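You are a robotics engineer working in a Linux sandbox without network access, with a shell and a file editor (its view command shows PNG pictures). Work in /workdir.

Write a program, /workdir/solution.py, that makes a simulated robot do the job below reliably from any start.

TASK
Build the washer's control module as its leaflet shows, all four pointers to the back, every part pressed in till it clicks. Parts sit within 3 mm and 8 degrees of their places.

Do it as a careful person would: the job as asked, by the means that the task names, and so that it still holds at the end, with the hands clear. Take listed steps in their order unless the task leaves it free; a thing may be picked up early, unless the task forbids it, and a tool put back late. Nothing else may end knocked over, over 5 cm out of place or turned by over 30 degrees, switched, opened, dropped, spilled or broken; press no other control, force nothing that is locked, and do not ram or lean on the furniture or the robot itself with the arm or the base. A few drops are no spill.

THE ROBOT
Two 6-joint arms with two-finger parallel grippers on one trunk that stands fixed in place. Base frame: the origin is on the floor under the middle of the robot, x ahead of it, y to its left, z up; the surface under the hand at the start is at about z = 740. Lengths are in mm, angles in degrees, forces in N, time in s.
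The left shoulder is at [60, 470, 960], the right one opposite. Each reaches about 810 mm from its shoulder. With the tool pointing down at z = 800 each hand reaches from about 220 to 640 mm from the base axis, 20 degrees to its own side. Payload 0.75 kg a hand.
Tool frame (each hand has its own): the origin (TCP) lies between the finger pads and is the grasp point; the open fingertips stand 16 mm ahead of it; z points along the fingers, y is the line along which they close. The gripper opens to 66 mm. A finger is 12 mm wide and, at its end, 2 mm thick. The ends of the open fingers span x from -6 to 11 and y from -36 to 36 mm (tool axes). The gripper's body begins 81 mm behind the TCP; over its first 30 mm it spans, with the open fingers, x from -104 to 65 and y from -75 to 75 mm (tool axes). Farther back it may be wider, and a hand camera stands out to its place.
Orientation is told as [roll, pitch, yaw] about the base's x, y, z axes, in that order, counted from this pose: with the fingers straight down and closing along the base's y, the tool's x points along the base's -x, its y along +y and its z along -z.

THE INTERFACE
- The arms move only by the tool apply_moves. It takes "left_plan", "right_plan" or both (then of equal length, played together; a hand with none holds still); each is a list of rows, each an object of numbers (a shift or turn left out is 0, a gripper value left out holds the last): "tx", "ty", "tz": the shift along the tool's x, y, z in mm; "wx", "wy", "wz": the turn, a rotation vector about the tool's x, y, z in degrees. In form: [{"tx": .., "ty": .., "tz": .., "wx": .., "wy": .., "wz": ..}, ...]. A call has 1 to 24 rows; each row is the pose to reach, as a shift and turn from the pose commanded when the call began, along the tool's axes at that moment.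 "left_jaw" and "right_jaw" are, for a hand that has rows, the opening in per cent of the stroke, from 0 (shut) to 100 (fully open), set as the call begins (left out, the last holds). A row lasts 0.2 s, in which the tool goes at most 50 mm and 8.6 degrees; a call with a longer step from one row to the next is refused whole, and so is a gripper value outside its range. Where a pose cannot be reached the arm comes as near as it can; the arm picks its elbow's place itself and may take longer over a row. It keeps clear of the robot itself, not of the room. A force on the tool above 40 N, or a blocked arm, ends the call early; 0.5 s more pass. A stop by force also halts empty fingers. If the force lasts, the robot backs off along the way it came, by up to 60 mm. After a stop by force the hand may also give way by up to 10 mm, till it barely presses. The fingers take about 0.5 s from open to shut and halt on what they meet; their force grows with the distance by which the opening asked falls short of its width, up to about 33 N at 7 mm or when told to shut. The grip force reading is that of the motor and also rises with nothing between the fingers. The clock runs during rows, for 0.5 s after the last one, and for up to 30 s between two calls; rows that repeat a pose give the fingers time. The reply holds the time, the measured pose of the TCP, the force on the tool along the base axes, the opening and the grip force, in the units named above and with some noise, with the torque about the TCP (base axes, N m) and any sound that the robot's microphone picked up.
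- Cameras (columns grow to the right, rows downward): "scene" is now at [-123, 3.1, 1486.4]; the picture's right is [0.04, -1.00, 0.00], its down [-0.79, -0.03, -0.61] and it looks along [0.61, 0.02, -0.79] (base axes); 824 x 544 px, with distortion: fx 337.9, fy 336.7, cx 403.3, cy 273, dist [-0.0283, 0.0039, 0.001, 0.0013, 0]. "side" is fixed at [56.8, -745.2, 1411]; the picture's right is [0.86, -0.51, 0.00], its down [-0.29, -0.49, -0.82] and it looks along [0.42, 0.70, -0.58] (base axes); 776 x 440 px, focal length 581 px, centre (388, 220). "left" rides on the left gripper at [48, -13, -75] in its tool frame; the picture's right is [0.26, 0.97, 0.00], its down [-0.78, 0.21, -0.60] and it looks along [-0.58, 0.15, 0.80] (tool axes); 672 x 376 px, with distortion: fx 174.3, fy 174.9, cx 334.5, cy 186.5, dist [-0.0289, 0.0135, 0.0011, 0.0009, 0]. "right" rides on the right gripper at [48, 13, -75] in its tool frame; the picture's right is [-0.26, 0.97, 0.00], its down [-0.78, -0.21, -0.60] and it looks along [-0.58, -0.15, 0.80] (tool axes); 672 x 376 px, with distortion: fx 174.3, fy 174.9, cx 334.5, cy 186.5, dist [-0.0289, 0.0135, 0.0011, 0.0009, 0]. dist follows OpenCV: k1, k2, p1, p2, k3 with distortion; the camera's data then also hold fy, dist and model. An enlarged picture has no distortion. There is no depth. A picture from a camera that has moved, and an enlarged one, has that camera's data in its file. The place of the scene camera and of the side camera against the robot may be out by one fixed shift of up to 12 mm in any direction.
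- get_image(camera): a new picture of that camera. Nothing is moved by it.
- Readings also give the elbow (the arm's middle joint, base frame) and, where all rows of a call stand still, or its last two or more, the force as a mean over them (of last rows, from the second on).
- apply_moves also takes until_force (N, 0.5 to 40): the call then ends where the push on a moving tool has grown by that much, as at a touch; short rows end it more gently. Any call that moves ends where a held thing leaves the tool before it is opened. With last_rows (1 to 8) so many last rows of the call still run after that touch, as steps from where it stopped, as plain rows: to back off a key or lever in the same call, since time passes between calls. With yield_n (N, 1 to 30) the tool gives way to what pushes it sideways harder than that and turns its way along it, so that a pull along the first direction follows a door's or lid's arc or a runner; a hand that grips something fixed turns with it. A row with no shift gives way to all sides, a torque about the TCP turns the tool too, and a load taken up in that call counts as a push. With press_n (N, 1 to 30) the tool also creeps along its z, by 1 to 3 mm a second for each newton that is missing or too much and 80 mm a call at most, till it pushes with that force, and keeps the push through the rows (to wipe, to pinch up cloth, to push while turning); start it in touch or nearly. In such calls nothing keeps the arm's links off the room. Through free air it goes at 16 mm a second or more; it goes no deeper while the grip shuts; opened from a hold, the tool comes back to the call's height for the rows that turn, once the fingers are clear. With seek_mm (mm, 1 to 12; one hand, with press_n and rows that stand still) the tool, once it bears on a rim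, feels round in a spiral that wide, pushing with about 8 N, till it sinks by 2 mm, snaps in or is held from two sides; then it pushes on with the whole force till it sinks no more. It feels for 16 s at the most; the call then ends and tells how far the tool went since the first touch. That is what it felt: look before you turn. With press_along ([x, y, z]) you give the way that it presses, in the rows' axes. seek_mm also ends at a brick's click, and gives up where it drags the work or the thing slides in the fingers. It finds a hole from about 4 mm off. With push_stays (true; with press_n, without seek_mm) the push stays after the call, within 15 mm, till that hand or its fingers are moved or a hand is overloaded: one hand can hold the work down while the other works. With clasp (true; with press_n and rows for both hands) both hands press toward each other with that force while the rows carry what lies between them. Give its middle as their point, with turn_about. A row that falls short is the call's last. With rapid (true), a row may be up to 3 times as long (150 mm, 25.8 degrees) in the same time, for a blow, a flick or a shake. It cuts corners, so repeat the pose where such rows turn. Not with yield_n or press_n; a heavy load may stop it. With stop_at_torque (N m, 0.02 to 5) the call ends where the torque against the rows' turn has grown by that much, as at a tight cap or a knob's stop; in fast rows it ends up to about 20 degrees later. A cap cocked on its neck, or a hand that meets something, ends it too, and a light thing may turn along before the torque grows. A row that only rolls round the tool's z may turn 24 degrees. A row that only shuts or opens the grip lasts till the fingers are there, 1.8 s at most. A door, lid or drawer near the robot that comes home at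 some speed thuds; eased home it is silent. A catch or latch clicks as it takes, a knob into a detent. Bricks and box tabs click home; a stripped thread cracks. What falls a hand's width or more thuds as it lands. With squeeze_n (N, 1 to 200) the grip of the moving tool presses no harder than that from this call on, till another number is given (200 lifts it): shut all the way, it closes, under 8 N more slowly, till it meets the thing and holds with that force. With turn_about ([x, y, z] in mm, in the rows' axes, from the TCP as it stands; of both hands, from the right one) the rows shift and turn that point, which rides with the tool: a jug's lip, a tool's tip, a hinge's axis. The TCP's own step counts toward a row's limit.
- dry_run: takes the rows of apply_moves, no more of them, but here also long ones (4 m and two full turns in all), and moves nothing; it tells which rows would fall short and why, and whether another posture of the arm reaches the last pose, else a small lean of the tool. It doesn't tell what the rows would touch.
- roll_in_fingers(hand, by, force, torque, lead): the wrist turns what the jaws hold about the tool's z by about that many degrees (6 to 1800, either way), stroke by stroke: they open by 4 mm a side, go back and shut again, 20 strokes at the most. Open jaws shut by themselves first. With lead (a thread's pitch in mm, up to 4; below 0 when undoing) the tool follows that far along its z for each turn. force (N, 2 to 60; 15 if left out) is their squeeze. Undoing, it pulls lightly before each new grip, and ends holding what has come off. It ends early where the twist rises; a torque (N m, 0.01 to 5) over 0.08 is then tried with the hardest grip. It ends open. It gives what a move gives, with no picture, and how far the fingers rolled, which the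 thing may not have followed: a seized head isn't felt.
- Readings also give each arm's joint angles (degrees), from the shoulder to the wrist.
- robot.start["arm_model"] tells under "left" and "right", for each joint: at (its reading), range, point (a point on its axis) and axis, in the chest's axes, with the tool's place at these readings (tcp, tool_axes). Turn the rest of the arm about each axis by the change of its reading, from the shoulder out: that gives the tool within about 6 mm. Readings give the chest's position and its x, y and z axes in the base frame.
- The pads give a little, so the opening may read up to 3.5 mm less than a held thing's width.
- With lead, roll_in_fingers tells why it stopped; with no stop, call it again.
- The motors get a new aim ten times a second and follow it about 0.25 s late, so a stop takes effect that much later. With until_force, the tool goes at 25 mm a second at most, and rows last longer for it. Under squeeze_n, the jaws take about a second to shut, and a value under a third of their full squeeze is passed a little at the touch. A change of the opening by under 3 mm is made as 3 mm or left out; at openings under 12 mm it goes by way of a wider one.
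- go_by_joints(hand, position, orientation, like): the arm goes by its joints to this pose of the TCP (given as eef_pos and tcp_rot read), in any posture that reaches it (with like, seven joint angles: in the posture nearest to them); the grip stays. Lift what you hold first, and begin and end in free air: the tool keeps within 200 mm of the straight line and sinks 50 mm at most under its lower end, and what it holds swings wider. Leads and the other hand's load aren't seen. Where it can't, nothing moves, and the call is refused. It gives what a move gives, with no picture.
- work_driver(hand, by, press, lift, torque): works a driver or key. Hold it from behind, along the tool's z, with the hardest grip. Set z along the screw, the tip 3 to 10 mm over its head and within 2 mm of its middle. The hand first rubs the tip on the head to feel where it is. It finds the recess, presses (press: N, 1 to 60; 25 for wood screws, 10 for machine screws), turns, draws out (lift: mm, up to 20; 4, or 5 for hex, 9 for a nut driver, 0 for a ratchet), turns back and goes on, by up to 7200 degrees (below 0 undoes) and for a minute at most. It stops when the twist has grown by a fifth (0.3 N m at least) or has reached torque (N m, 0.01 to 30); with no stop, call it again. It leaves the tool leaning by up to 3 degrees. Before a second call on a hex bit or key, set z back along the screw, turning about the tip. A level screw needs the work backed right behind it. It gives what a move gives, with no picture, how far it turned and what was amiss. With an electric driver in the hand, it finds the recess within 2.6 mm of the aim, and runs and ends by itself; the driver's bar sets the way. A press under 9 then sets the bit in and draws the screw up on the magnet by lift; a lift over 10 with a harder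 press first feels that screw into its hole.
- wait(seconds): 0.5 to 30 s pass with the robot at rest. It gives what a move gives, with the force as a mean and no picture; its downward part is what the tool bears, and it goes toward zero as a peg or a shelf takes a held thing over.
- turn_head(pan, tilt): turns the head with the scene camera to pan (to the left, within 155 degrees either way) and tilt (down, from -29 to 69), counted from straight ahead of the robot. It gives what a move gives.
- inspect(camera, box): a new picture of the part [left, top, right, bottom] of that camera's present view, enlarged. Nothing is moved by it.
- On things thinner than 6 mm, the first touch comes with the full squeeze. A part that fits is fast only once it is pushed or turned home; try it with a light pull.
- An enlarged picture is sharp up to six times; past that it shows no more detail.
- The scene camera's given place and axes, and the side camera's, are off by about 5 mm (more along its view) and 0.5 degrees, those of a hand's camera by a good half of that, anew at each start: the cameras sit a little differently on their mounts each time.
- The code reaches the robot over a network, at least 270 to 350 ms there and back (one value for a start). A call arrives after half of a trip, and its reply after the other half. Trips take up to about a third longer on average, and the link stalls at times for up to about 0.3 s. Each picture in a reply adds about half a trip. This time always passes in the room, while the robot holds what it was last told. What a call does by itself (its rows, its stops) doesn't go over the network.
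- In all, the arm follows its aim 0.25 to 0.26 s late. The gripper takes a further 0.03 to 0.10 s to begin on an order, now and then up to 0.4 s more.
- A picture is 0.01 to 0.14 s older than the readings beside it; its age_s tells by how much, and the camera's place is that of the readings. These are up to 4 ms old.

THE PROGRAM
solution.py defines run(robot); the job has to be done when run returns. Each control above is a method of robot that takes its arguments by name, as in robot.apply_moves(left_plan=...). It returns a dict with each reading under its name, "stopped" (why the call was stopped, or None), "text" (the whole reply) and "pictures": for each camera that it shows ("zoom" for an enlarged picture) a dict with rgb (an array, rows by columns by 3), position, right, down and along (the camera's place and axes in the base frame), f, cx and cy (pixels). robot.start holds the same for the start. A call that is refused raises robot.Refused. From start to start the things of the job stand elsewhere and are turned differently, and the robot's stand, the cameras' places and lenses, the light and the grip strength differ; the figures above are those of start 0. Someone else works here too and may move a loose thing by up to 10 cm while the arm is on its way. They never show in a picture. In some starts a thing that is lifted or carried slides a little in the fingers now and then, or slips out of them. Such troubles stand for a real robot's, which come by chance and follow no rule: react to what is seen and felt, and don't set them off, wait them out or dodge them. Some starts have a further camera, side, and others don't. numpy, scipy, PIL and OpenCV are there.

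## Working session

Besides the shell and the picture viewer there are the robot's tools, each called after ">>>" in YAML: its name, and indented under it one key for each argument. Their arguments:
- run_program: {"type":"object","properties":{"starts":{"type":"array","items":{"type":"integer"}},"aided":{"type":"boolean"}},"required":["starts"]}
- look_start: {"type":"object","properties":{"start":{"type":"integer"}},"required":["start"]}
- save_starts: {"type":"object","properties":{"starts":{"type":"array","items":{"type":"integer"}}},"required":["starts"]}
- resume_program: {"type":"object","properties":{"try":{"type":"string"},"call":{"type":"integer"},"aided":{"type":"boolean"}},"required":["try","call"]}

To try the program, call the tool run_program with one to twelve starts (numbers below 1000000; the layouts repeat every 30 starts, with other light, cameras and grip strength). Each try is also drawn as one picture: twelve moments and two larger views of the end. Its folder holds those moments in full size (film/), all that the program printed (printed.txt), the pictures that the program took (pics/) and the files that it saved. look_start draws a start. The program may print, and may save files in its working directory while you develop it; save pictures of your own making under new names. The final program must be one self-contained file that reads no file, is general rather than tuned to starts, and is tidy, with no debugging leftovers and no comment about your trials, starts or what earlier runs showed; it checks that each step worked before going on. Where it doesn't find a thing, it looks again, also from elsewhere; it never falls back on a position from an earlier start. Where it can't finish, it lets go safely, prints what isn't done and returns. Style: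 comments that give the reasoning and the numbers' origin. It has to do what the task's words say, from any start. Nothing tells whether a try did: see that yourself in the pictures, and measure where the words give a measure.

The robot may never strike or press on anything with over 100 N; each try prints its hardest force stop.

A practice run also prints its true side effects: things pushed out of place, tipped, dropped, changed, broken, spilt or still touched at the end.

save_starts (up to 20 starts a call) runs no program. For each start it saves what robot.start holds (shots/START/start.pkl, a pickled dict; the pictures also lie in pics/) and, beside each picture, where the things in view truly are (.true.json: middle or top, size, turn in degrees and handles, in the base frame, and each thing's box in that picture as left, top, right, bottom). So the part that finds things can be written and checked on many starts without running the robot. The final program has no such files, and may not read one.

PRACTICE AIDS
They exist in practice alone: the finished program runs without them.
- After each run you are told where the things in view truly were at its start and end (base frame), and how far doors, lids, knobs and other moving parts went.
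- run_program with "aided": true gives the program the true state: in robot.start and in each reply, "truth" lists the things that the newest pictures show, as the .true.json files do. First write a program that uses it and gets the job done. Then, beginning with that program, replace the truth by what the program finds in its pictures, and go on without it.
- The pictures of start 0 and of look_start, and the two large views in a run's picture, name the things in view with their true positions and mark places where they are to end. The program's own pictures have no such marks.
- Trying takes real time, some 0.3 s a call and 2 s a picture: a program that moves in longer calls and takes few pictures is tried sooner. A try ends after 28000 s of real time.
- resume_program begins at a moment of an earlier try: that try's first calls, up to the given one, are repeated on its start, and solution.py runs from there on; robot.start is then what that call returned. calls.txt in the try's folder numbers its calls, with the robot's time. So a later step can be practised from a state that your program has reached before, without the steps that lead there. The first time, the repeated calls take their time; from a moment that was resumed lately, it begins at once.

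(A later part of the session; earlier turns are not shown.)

```bash
cd /workdir && cat src/j_job.py
```

```text
# ---------------------------------------------------------------------------------------------
# The job.
# ---------------------------------------------------------------------------------------------

PLACES = [[(name, "housing", seat[:3, 3]) for name, seat in BOARD_PLACES.items()], *STEPS]
MOST_TROUBLES = 80


def footprint(*poses, margin=0.0):
    """A relief of the ground that the housing covers on its way through some poses."""
    shape, ring = Shape(), rectangle(0, 0, 0, 144 + 2 * margin, 196 + 2 * margin)
    corners = np.vstack([apply(T, ring) for T in poses])
    shape.solid(np.r_[corners, corners + 50 * EZ], None)
    return Relief(0).add(shape, np.eye(4))


class Job:
    def __init__(self, robot):
        self.robot = robot
        self.arms = [Arm(robot, name) for name in ("left", "right")]
        self.bench = self.hands = self.berth = None
        self.head = np.eye(4)  # the scene camera's true pose against its given one
        self.tables, self.troubles = {}, 0
        # A fit or a plan that finds nothing to work on ends in one of the arithmetical errors.
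        self.mishaps = (Trouble, robot.Refused, ArithmeticError, LookupError, ValueError)

    # Looking

    def find_tray(self):
        """The scene camera's view of the tray, and its pose; the head turns until it shows."""
        for pan, tilt in ((0, 50), (15, 45), (-15, 45), (0, 60), (0, 38)):
            self.robot.turn_head(pan=pan, tilt=tilt)
            picture = self.robot.get_image(camera="scene")["pictures"]["scene"]
            tray = find_mat(View(picture))
            if tray is None:
                continue
            view = mosaic(self.robot, picture, apply(tray, SURVEYED))
            tray, share, _ = search(view, STAGE, tray, 60, (8, 8, 8, 0.7, 0.7, 2), (), (-1, 0, 1),
                                    (-12, 0, 12))
            if share > 0.6:
                # The tray lies level on the table; what the picture says else is the camera's error.
                level = shift(*tray[:2, 3], TABLE_HEIGHT + MAT_HEIGHT) @ spin(heading(tray[:3, 0]))
                self.picture, self.head = picture, level @ inverse(tray)
                view.T = self.head @ view.T
                return view, level
        raise Trouble("the tray is not to be seen")

    def prepare(self):
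        for arm in self.arms:
            arm.jump(park_pose(arm))
        view, tray = self.find_tray()
        self.bench = Bench(tray)
        self.hands = Hands(self.arms, self.bench)
        self.survey(view)
        stage = Shape().add(TRAY, np.eye(4))
        for carrier in self.bench.carriers.values():
            stage.add(carrier.kind.shape, inverse(tray) @ carrier.T)
        for arm in self.arms:
            arm.limit = self.bench.limit
            if cached_calibration(arm): continue  # DEV
            if not any(calibrate(arm, tray, stage) for _ in range(3)):
                raise Trouble(f"the {arm.name} arm cannot be calibrated")
            cache_calibration(arm)  # DEV
            self.hands.park()

    def survey(self, view=None):
        """Looks over the whole tray, with both arms out of the way."""
        bench, hold = self.bench, self.hands.hold
        if view is None:
            self.hands.park()
            view = mosaic(self.robot, self.picture, apply(bench.tray, SURVEYED))
            view.T = self.head @ view.T
        view.white = white_of([view], bench.tray)
        if hold is not None:
            hold.part.own = hold.T
        bench.review(view, hold and hold.part)
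        bench.discover(view)
        self.hands.stale = False
        dev_survey(self, view)  # DEV

    def sweep(self, name):
        """Looks for a missing part with the hands' cameras, behind and between things."""
        bench = self.bench
        for x, y, arm in itertools.product((110, -60, -190), (60, 280), self.arms):
            found = calibration_pose(arm, bench.tray, self.hands.height, (x, y), 30, 35, 180)
            if not bench.loose(name) and found is not None:
                self.hands.park(arm)
                arm.travel(arm.cleared(found[0], 0), self.hands.height, STROKE)
                view = arm.look(apply(bench.tray, (x, -arm.side * y, 0)), 260)
                bench.discover(view)
                dev_sweep(self, view)  # DEV
        if not bench.loose(name):  # what was taken for a mirage deserves another look
            bench.mirages.clear()
            self.survey()

    def attempt(self, task, *arguments):
        """Does a task. After any trouble the hands go clear, and None is returned."""
        try:
            if self.hands.stale:
                self.survey()
            return task(*arguments)
        except self.mishaps as trouble:
            self.troubles += 1
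            print("TROUBLE", trouble)  # DEV
            if not isinstance(trouble, Trouble): import traceback, sys; traceback.print_exc(file=sys.stdout)  # DEV
            if self.troubles > MOST_TROUBLES:
                raise Trouble(f"too much went wrong, at last: {trouble}") from None
        except (TypeError, AttributeError, NameError, StopIteration) as trouble:  # DEV
            self.troubles += 4; print("TROUBLE BUG", trouble); import traceback, sys; traceback.print_exc(file=sys.stdout)  # DEV
            if self.troubles > MOST_TROUBLES: raise RuntimeError("bugs")  # DEV
        self.recover()
        self.hands.stale = True
        return None

    def recover(self):
        """Lets go of what is seated or lost, keeps what is still held, and parks both arms."""
        hands = self.hands
        for arm in self.arms:
            for failures in range(5):
                try:
                    if hands.hold is not None and hands.hold.arm is arm:
                        hands.abandon()
                    if failures % 2:  # the robot's own planner may find a way up where none is here
                        arm.jump(shift(0, 0, 60) @ arm.given_pose(arm.read))
                    if distance(arm.T, park_pose(arm))[0] > 60:
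                        arm.glide(arm.cleared(arm.T, hands.height + 20), step=12, learn=False)
                        arm.travel(park_pose(arm), hands.height)
                    arm.jump(park_pose(arm))  # a stop changes the aim of the idle arm, too
                    break
                except self.mishaps:
                    print("TROUBLE in recovery", __import__("sys").exc_info()[1])  # DEV
                    continue

    def finish(self):
        """Lays down whatever is still held, and leaves both hands clear."""
        if self.hands is None:
            return
        self.troubles = 0
        for _ in range(3):
            self.recover()
            if self.hands.hold is not None:
                self.attempt(self.put_away, Room(self.bench, self.bench.relief(self.hands.hold.part)))

    # Moving parts

    def stations(self, kind):
        if kind not in self.tables or distance(self.tables[kind].tray, self.bench.tray)[0] > 2:
            self.tables = dict([*self.tables.items()][-1:])  # they are large
            self.tables[kind] = Stations(kind, self.arms, self.bench)
        return self.tables[kind]

    def carry(self, routes):
        """Makes one move, on the cheapest of some routes. Returns whether there was one to make."""
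        hands, planned = self.hands, None
        if hands.hold is None:
            moves = [(move, route) for route in routes for move in [route.best()] if move]
            if not moves:
                return any(self.fetch(route) for route in routes)
            planned, route = min(moves, key=lambda item: item[0].cost)
            dev_plan(self, route, planned)  # DEV
            if not hands.pick(route.part, planned, route.room):
                return True
            hands.lift()
            hands.hold.check()
        hold = hands.hold
        route = next(route for route in routes if route.part is hold.part)
        move = route.best(hold)
        dev_plan(self, route, move)  # DEV
        if planned and planned.target.holder and not (move and move.target.holder):
            self.bench.shunned.append((hold.arm, planned.target.T @ planned.grasp))
        if move is not None and move.target.holder is not None:
            hands.put_in(move.target, route.room)
        elif move is not None:
            hands.set_down(move.target, route.room)
        else:
            self.put_away(route.room)
        return True

    def put_away(self, room):
        """Gets rid of the held thing: a board goes back on its stand, if it can."""
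        hold = self.hands.hold
        T = self.bench.tray @ STAND_PLACES.get(hold.part.kind.name, np.eye(4))
        if hold.part.kind.name in BOARD_PLACES and feasible(hold.arm, hold.grasp, hold.width, T, room):
            self.hands.set_down(Target(T), room)
        else:
            self.hands.drop(room)

    def fetch(self, route):
        """Takes a part that no clean grasp reaches to open ground. Returns whether a hand can try."""
        part = route.part
        if part.kind.name in CARRIERS:
            return False
        grasps = rough_grasps(part)
        move = grasps.cheapest(self.arms, grasps.prices(self.arms, part.T, route.room))
        print("  FETCH", part.kind.name, move.arm.name, "%.1f" % move.cost, apply(inverse(self.bench.tray), part.middle), "lean %.0f" % angle_between((part.T @ move.grasp)[:3, 2], -EZ), move.width)  # DEV
        if np.isfinite(move.cost) and self.hands.pick(part, move, route.room, rough=True):
            self.hands.lift()
            self.hands.drop(route.room)
        return np.isfinite(move.cost)

    def goals(self, name, on, place):
        holder = self.bench.carriers[on]
        goal = Target(holder.T @ shift(place), holder, shift(place))
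        return [goal.turned(turn) for turn in {**KINDS, **CARRIERS}[name].turns]

    def seated(self, name, on, place):
        """The part that is in a place, or None."""
        return next((part for part in [*self.bench.carriers.values(), *self.bench.parts]
                     if part.holder is self.bench.carriers[on]
                     and np.linalg.norm(part.own[:3, 3] - place) < 3), None)

    def presumed(self, name, on, place):
        """A missing part is first looked for in the seat where it stood askew: no other one may be
        pushed in on top of it."""
        bench, seat = self.bench, (self.bench.carriers[on], *place[:2])
        if seat not in bench.suspects or not bench.missing()[name]:
            return None
        bench.suspects.remove(seat)
        bench.parts.append(Part(KINDS[name], None))
        bench.parts[-1].put_into(bench.carriers[on], shift(place))
        return bench.parts[-1]

    def clear(self, reserved, *but):
        """Moves the loose parts off some ground. Returns whether it is free."""
        for _ in range(20):
            if self.hands.stale:
                self.survey()
            hold = self.hands.hold
            parts = [hold.part] if hold else [
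                part for part in self.bench.loose() if part not in but
                and reserved.under(apply(part.T, part.kind.probes)).any()]
            if not parts:
                return True
            routes = (Route(self, part, [goal for place in itertools.chain(*PLACES)
                                         if place[0] == part.kind.name
                                         for goal in self.planned_goals(*place)], reserved)
                      for part in parts)
            if not any(self.carry([route]) for route in routes):
                return False
        return False

    def planned_goals(self, name, on, place):
        """The goals of a place, once the housing is at its berth and the boards are in it."""
        carrier = self.berth @ BOARD_PLACES.get(on, np.eye(4))
        return [Target(carrier @ goal.seat) for goal in self.goals(name, on, place)]

    def tool_poses(self):
        """For putting each part in, and for pressing it: the tool's poses, in the housing's axes,
        that have room once the earlier parts are there, and what each costs."""
        housing, found = self.bench.tray, []
        relief = Relief(self.bench.level).add(CARRIERS["housing"].shape, housing)
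        for name, seat in BOARD_PLACES.items():
            relief.add(CARRIERS[name].shape, housing @ seat)
        for name, on, place in itertools.chain(*STEPS):
            kind, seat = KINDS[name], BOARD_PLACES.get(on, np.eye(4)) @ shift(place)
            room = Room(self.bench, relief)
            for grasps in (grasps_of(kind), punches_of(kind)):
                costs = grasps.crowding(housing @ seat, room) + grasps.costs
                free = np.isfinite(costs)
                found.append((seat @ grasps.poses[free], costs[free]))
            relief.add(kind.shape, housing @ seat)
        return found

    def choose_berth(self):
        """Where the housing is best built up: the arms press straight only up to 590 mm out."""
        bench, housing = self.bench, self.bench.carriers["housing"]
        room, needs = Room(bench, bench.ground), self.tool_poses()
        starts = {name: grasps_of(part.kind).prices(self.arms, part.T, room)
                  for name, part in bench.carriers.items()}
        # Sideways it has 40 mm between the nests.
        berths = [bench.tray @ shift(x, y) for x in range(-135, 1, 15) for y in range(-36, 37, 18)]
        options = []
        for T in berths + ([housing.T] if distance(bench.tray, housing.T)[1] < 2 else []):
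            work = sum(min(60, *((arm.strain(T @ poses) + costs).min() for arm in self.arms))
                       for poses, costs in needs)
            swept = footprint(housing.T, T, margin=15)
            blockers = sum(swept.under(apply(part.T, part.kind.probes)).any()
                           for part in bench.loose())
            way = distance(housing.T, T)[0]
            # Nearer than 420 mm, a leaning hand would meet the robot's stand.
            options.append((work / 2 + 1.5 * blockers + way / 50 + 2 * (way > 0)
                            + max(420 - T[0, 3], 0) / 3, T))
        best = (np.inf, housing.T)
        for cost, T in sorted(options, key=lambda option: option[0]):
            for name, part in bench.carriers.items():  # the carriers have to get there, too
                goal, grasps = T @ BOARD_PLACES.get(name, np.eye(4)), grasps_of(part.kind)
                if cost < best[0] and distance(goal, part.T)[0] > 0:
                    cost += (starts[name] + grasps.prices(self.arms, goal, room) + grasps.costs).min()
            best = min(best, (cost, T), key=lambda option: option[0])
        print("berth %.1f" % best[0], motion_of(inverse(bench.tray) @ best[1]))  # DEV
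        return best[1]

    def bring_housing(self):
        """Slides the housing to its berth, by itself or by a board that is fast in it. Returns False
        as long as there is more to do about that."""
        bench, hands, housing = self.bench, self.hands, self.bench.carriers["housing"]
        carriers = [part for part in bench.carriers.values() if part is housing or part.clicked]
        off, turned = distance(housing.T, self.berth)
        # Once the building has begun, it has to have been pushed far to be worth bringing back.
        there = off < 10 and turned < 3 if len(carriers) == 1 \
            else off < 30 and turned < 8 and housing.tilt < 1.5
        free = self.clear(footprint(housing.T, margin=3) if there
                          else footprint(housing.T, self.berth, margin=15))
        if there or not free:
            return True
        options, ground = [], Room(bench, bench.ground)
        for part in carriers:
            grasps, room = grasps_of(part.kind), Room(bench, bench.relief(part))
            goal = Target(self.berth @ inverse(housing.T) @ part.T)
            options.append((grasps.cheapest(self.arms, grasps.prices(self.arms, part.T, room)
                                            + grasps.prices(self.arms, goal.T, ground), goal),
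                            part, room))
        move, part, room = min(options, key=lambda option: option[0].cost)
        print("  DRAG", part.kind.name, move.arm.name, "%.1f" % move.cost, off, turned)  # DEV
        if not np.isfinite(move.cost):
            return True
        if hands.pick(part, move, room):
            hold = hands.hold
            for _ in range(2):
                move.arm.glide(shift(0, 0, 0.5) @ move.target.T @ hold.grasp, step=10, learn=False)
                hold.check()
            part.slide_to(hold.T)
            hands.release(ground)
            hands.stale = True
        return False

    def fill(self, name, on, place):
        """Brings a part into its place and presses it home. Returns whether it has clicked."""
        bench, hands = self.bench, self.hands
        for _ in range(14):
            part = self.seated(name, on, place) or self.presumed(name, on, place)
            if part is not None and part.clicked:
                return True
            if hands.hold is not None and (part is not None or hands.hold.part.kind.name != name):
                self.clear(Relief(0))
            if part is not None:
                hands.punch(part)
                continue
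            if hands.stale and hands.hold is None:
                self.survey()
            if name in KINDS and not bench.loose(name):
                self.sweep(name)
            parts = [bench.carriers[name]] if name in CARRIERS else bench.loose(name)
            if not self.carry([Route(self, part, self.goals(name, on, place)) for part in parts]):
                print("NO WAY", name, len(parts))  # DEV
                for part in parts:  # its neighbours may be in the hand's way
                    self.clear(footprint(shift(part.middle)), part)
                    bench.forget(part)  # or it may lie otherwise than it was seen
                return False
        return False

    def undone(self, places):
        return [place for place in places if not getattr(self.seated(*place), "clicked", False)]

    def build(self):
        """Takes the leaflet's steps in their order; each has to be complete before the next."""
        self.berth = self.choose_berth() if self.berth is None else self.berth
        for step in PLACES:
            self.hands.stale = True
            for _ in range(4):
                for place in self.undone(step):
                    for _ in range(4):
                        any(self.attempt(self.bring_housing) for _ in range(5))
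                        checkpoint(self, place)  # DEV
                        if self.attempt(self.fill, *place) is not None:
                            break
                if not self.undone(step):
                    break
                self.hands.stale = True
            else:
                print("STEP FAILED", self.undone(step))  # DEV
                if step is not PLACES[0]: continue  # DEV
                return


def run(robot):
    job = Job(robot)
    try:
        job.prepare()
        job.build()
    except job.mishaps as trouble:
        print(f"Stopped: {trouble}.")
    job.finish()
    places = list(itertools.chain(*PLACES))
    undone = places if job.bench is None else job.undone(places)
    if undone:
        print("Not clicked into place: " + ", ".join(name for name, _, _ in undone) + ".")
    else:
        print(f"The module is built: all {len(places)} parts were heard to click in.")
```

```bash
cd /workdir && cat src/h_plan.py
```

```text
# ---------------------------------------------------------------------------------------------
# Planning: which arm takes a part how, and where it is set down on the way if one grasp won't do.
# Costs are in one unit throughout; a whole extra move costs MOVE_COST.
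# ---------------------------------------------------------------------------------------------

MOVE_COST = 7.0
NARROW, WIDE = 1.6, 4.0  # the air beside each finger in a tight place, and where there is room
KEY_POINTS = np.r_[np.flatnonzero(HAND_POINTS[:, 2] == TIP[2])[::3],
                   np.flatnonzero(HAND_SIDES == 0)[::7]]
FINGERS = HAND_SIDES != 0


Move = collections.namedtuple("Move", "cost arm grasp width target")


class Room:
    """A relief with safety margins: small for the fingers, larger for the hand's body."""

    def __init__(self, bench, relief):
        self.relief, self.shunned = relief, bench.shunned
        self.tight, self.easy, self.body = (relief.grown(margin) for margin in (1, 2, 7))
        self.body.z[np.arange(Relief.SIZE[0]) + Relief.ORIGIN[0] > bench.limit] = 2000


class Grasps:
    """Ways to hold a thing: the tool's poses in its axes, the widths, and how poor each hold is.

    Plans are made with full margins. A grasp never comes out quite as planned, so one that has been
    decided on is judged with a slack of 1, which uses up some of them."""

    def __init__(self, poses, widths, costs, slack=0):
        self.poses, self.widths, self.costs = (np.array(a, float) for a in (poses, widths, costs))
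        self.slack = slack

    def only(self, index):
        return Grasps(self.poses[index], self.widths[index], self.costs[index])

    def points(self, tools, index, air, which=np.s_[:]):
        """The hand's points at some of the grasps, with air beside each finger."""
        spread = (self.widths[index, None] / 2 + air) * HAND_SIDES[which]
        return HAND_POINTS[which] @ np.swapaxes(tools[index, :3, :3], 1, 2) \
            + tools[index, None, :3, 3] + spread[..., None] * tools[index, None, :3, 1]

    def crowding(self, T, room, wanted=True):
        """What each grasp on the thing at pose T costs for lack of room; infinite if it hits."""
        tools, slack = T @ self.poses, self.slack
        lean = np.degrees(np.arccos(-tools[:, 2, 2].clip(-1, 1)))
        costs = np.full(len(tools), np.inf)
        live = np.flatnonzero((lean < 58 + 10 * slack) & (np.abs(tools[:, 2, 1]) < 0.6) & wanted)
        live = live[room.relief.gap(self.points(tools, live, NARROW, KEY_POINTS)) > -slack]
        tight = (room.relief if slack else room.tight).gap(self.points(tools, live, NARROW, FINGERS))
        easy = room.easy.gap(self.points(tools, live, WIDE, FINGERS))
        body = room.body.gap(self.points(tools, live, 0, ~FINGERS))
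        cost = 0.4 * (3 - easy).clip(0, 4) + 1.0 * (2 - tight).clip(0, 2) \
            + 0.25 * (12 - body).clip(0) + 3 * (1 + tools[live, 2, 2]) \
            + 0.15 * (lean[live] - 48).clip(0, 10)
        costs[live] = np.where((tight > 0.4 - slack) & (body > 3 - 3 * slack), cost, np.inf)
        return costs

    def prices(self, arms, T, room):
        """What it costs each arm to use each grasp on the thing at pose T; infinite if it can't."""
        tools = T @ self.poses
        down = np.flatnonzero(tools[:, 2, 2] < -0.35)
        costs = np.full((len(arms), len(tools)), np.inf)
        for row, arm in zip(costs, arms):
            row[down] = sum(arm.strain(shift(0, 0, z) @ tools[down], self.slack) / 2 for z in (0, 70))
            for tool in (tool for who, tool in room.shunned if who is arm):
                # What has failed is likely to fail again within 15 mm and 22 degrees.
                row += 4 * ((np.linalg.norm(tools[:, :3, 3] - tool[:3, 3], axis=1) < 15)
                            & (np.einsum("kij,ij->k", tools[:, :3, :3], tool[:3, :3]) > 2.85))
        return costs + self.crowding(T, room, np.isfinite(costs).any(0))

    def cheapest(self, arms, prices, target=None):
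        a, k = np.unravel_index((prices + self.costs).argmin(), prices.shape)
        return Move(prices[a, k] + self.costs[k], arms[a], self.poses[k], self.widths[k], target)


def feasible(arm, grasp, width, T, room):
    """Whether a grasp that has been decided on can be used on the thing at pose T."""
    return np.isfinite(Grasps([grasp], [width], [0], 1).prices([arm], T, room)).all()


def side_grasps(kind, middle, size):
    """The fingers touch with their last few millimetres, so these must lie well on the faces."""
    edge, pad = np.linspace(-0.5, 0.5, 9) * TIP_WIDTH, np.arange(12)
    steep = np.arange(75, 180, 30) if kind.round else np.arange(60, 180, 15)
    leans = np.r_[np.arange(0, 60, 7.5), steep] if kind.name in KINDS else np.arange(0, 56, 5)
    for azimuth in range(0, 180, 20 if kind.round else 90):
        length, width = size[:2] if azimuth < 90 else size[1::-1]
        back = 0 if kind.round else np.clip(length / 2 - 3.5, 0, 3)
        ups = np.unique(np.round(np.linspace(0, 1, 3) * max(size[2] / 2 - 3.5, 0)))
        for lean, u, z in itertools.product(np.union1d(leans, -leans), {-back, 0, back}, ups):
            c, s = np.cos(np.radians(lean)), np.sin(np.radians(lean))
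            if u * s > 0.3 * back:  # off the middle only toward the hand
                continue
            z = z if abs(lean) <= 90 else -z
            inset = np.minimum(length / 2 - np.abs(u + edge * c), size[2] / 2 - np.abs(z + edge * s))
            held = np.mean((inset / 3.5).clip(0, 1))
            # The deeper the fingers go, the more of their pads bears on the faces.
            deep = np.mean((np.abs(u - pad * s) < length / 2) & (np.abs(z + pad * c) < size[2] / 2))
            tip = middle + about(2, azimuth) @ (u, 0, z)
            # A board that is held far from its middle droops; a clip's plate is thin.
            cost = 5 * (1 - held) + 1.5 * (1 - deep) + np.linalg.norm(middle[:2]) / 25 \
                + 4 * (kind.name == "clip" and middle[2] < 3)
            for roll in (0, 180) if held > 0.55 and deep > 0.28 else ():
                yield tool_pose(tip, azimuth, lean, roll), width, cost


def rough_grasps(part):
    """Grasps about a part's middle at any yaw, whatever faces or corners the pads then meet. They
    will do to fetch a part that lies too far out, or too awkwardly, for a clean one."""
    points, found = apply(part.T, part.kind.shape.corners) - part.middle, []
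    low, high = points[:, 2].min(), points[:, 2].max()
    for azimuth, lean, roll, z in itertools.product(
            range(0, 360, 6), range(0, 57, 4), (0, 180), (low + 5.5, (low + high) / 2, high - 3.5)):
        closing = about(2, azimuth) @ EY
        span = points @ closing
        tip = part.middle + closing * (span.max() + span.min()) / 2 + EZ * z
        found.append((inverse(part.T) @ tool_pose(tip, azimuth, lean, roll), np.ptp(span),
                      np.ptp(span) / 4 + max(z, 0) / 2))
    return Grasps(*zip(*found))


@functools.lru_cache(None)
def grasps_of(kind):
    every = Grasps(*zip(*(grasp for handle in kind.handles for grasp in side_grasps(kind, *handle))))
    near = FINGERS & (HAND_POINTS[:, 2] > -10)
    index = np.arange(len(every.poses))
    for air in (1.0, WIDE):  # the fingers must miss the rest of the thing
        index = index[~np.concatenate(
            [kind.shape.holds(every.points(every.poses, chunk, air, near), 0.8).any(1)
             for chunk in np.array_split(index, len(index) // 200 + 1)])]
    return every.only(index)


@functools.lru_cache(None)
def punches_of(kind):
    """Ways to press on a thing's top with the ends of both fingers."""
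    middle, size = kind.handles[0]
    opening, found = np.clip(min(size[:2]) - 7, 0, 14), []
    for azimuth, lean, roll in itertools.product(range(0, 360, 15), range(0, 45, 4), (0, 180)):
        # A leaning hand bears on the low corners of its fingers; they go over the middle.
        low = TIP_WIDTH / 2 * (lean > 0) * about(2, azimuth) @ about(1, -lean) @ EX
        found.append((tool_pose(middle + EZ * size[2] / 2 + low, azimuth, lean, roll),
                      opening - 2 * NARROW, (lean / 10) ** 2))
    return Grasps(*zip(*found))


class Target:
    """A pose to bring a part to. Into a seat or a nest of a holder it has to be threaded."""

    def __init__(self, T, holder=None, seat=None):
        self.T, self.holder, self.seat = T, holder, seat

    def turned(self, turn):
        return Target(self.T @ turn, self.holder, self.holder and self.seat @ turn)


class Stations:
    """The poses on a grid over the mat, and in the nests, in which a kind of part can wait."""

    def __init__(self, kind, arms, bench):
        self.targets, self.extra, self.arms, self.tray = [], [], arms, bench.tray
        self.floor = Room(bench, Relief(bench.level))
        spots = apply(bench.tray, [(x, y, 0) for x in range(-195, 80, 38)
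                                   for y in range(-315, 316, 45)])
        spots = spots[bench.clearance(spots) > 18]
        self.groups = []  # the stations of a group differ in nothing but place and yaw
        for k, rest in enumerate(kind.rests):
            if rest[2, 2] > -0.5 or kind.name == "clip":  # only a clip needs to stand on its head
                poses = [kind.resting(k, yaw, x, y, bench.level)
                         for x, y, _ in spots for yaw in range(0, 360, 45)]
                self.groups.append(np.arange(len(poses)) + len(self.targets))
                self.targets += map(Target, poses)
                # A knob may roll, and a clip rocks on the end of its plate.
                self.extra += [6 if k and (kind.round or kind.name == "clip") else 0] * len(poses)
        self.flat = len(self.targets)
        for (top, pitch), turn in itertools.product(NESTS, kind.turns):
            if kind.pins and kind.pitch <= pitch < kind.pitch + 3:
                seat = shift(top) @ turn
                self.groups.append(np.array([len(self.targets)]))
                self.targets.append(Target(bench.tray @ seat, bench.stand, seat))
                self.extra.append(3)
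        self.poses = np.array([target.T for target in self.targets]).reshape(-1, 4, 4)
        self.table = self.prices(grasps_of(kind))

    def prices(self, grasps):
        """As Grasps.prices for every station, but as if nothing stood near."""
        table = np.full((len(self.targets), len(self.arms), len(grasps.poses)), np.inf, np.float32)
        for group in self.groups:
            crowding = grasps.crowding(self.poses[group[0]], self.floor)
            for k in np.flatnonzero(np.isfinite(crowding)):
                tools = self.poses[group] @ grasps.poses[k]
                for a, arm in enumerate(self.arms):
                    near = np.linalg.norm(tools[:, :3, 3] - HAND * tools[:, :3, 2] - arm.shoulder,
                                          axis=1) < UPPER_ARM + FOREARM
                    table[group[near], a, k] = arm.strain(tools[near], grasps.slack) + crowding[k]
        return table


class Route:
    """The cheapest ways for a part to one of some goals, directly or by way of stations."""

    def __init__(self, job, part, goals, reserved=None):
        """reserved is a relief of what has to stay free. With it the first move is to a station."""
        self.job, self.part, self.goals, self.reserved = job, part, goals, reserved
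        self.arms, self.grasps = job.arms, grasps_of(part.kind)
        self.room = Room(job.bench, job.bench.relief(part))
        self.ends = self.at_goals(self.grasps)
        self.stations = None

    def at_goals(self, grasps):
        return np.array([grasps.prices(self.arms, goal.T, self.room) for goal in self.goals])

    def open_stations(self):
        self.stations = stations = self.job.stations(self.part.kind)
        self.table = stations.table.copy()
        bench, kind = self.job.bench, self.part.kind
        spots = stations.poses[:, :3, :3] @ kind.middle + stations.poses[:, :3, 3]
        relief = self.room.relief if self.reserved is None \
            else Relief(np.maximum(self.room.relief.z, self.reserved.z))
        air = bench.clearance(spots, relief) - kind.radius
        # A nest is free if nothing stands higher than itself within the part's own width.
        air[stations.flat:] = 20 + bench.clearance(spots[stations.flat:], relief, 10.5) - kind.radius
        self.extra = np.where(air > 10, stations.extra + (30 - air).clip(0) / 10, np.inf)
        self.extra[stations.flat:][air[stations.flat:] < 20] = np.inf

    def worth(self, finish, which=np.s_[:]):
        """What it costs to set the part down at stations, and to finish from there."""
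        leave = (self.table[which] + np.float32(finish + self.grasps.costs)).min((-2, -1))
        if self.reserved is not None:  # out of the way matters even if no way onward is known yet
            leave = np.minimum(leave, 30)
        return np.float32(MOVE_COST + self.extra[which] + leave)

    def finish(self):
        """What it costs to finish with each arm and grasp, over two more stations at the most."""
        finish = self.ends.min(0)
        for _ in range(2):
            finish = np.minimum(finish, (self.table + self.worth(finish)[:, None, None]).min(0))
        return finish

    def best(self, hold=None):
        """The next move, or None. If the part is in a hand, the move goes on from that hold."""
        move = min((self.best_as(turn, hold) for turn in self.part.kind.turns),
                   key=lambda move: move.cost)
        return move if np.isfinite(move.cost) else None

    def best_as(self, turn, hold):
        """The best move if the part is taken to be turned about its Z, which makes no odds."""
        if hold is None:
            grasps, ends = self.grasps, self.ends
            start = grasps.prices(self.arms, self.part.T @ turn, self.room)
        else:
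            grasps = Grasps([turn @ hold.grasp], [hold.width], [0], 1)
            start = np.array([[0 if arm is hold.arm else np.inf] for arm in self.arms])
            ends = self.at_goals(grasps)
        doubtful = hold is not None and hold.doubtful  # such a hold only does to lay the part down
        direct = np.inf if doubtful or self.reserved is not None else 0
        move = min((grasps.cheapest(self.arms, start + end + direct, goal)
                    for end, goal in zip(ends, self.goals)), key=lambda move: move.cost)
        if move.cost > MOVE_COST + 2 + 5 * grasps.slack and np.isfinite(start).any() \
                and self.part.kind.name in KINDS:
            if self.stations is None:
                self.open_stations()
            first = self.table if hold is None else self.stations.prices(grasps)
            finish = self.finish()
            hopes = (start + grasps.costs + first).min((1, 2)) + self.worth(finish)
            hopes[self.stations.flat:] += np.inf if doubtful else 0
            # The table knows no neighbours, so the most hopeful stations are priced anew.
            for t in np.argsort(hopes)[:30]:
                if not hopes[t] < move.cost - 0.7:
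                    break
                target = self.stations.targets[t]
                self.table[t] = self.grasps.prices(self.arms, target.T, self.room)
                there = self.table[t] if hold is None \
                    else grasps.prices(self.arms, target.T, self.room)
                move = min(move, grasps.cheapest(self.arms, start + there + self.worth(finish, t),
                                                 target), key=lambda move: move.cost)
        return move._replace(grasp=turn @ move.grasp, target=move.target.turned(turn))
```

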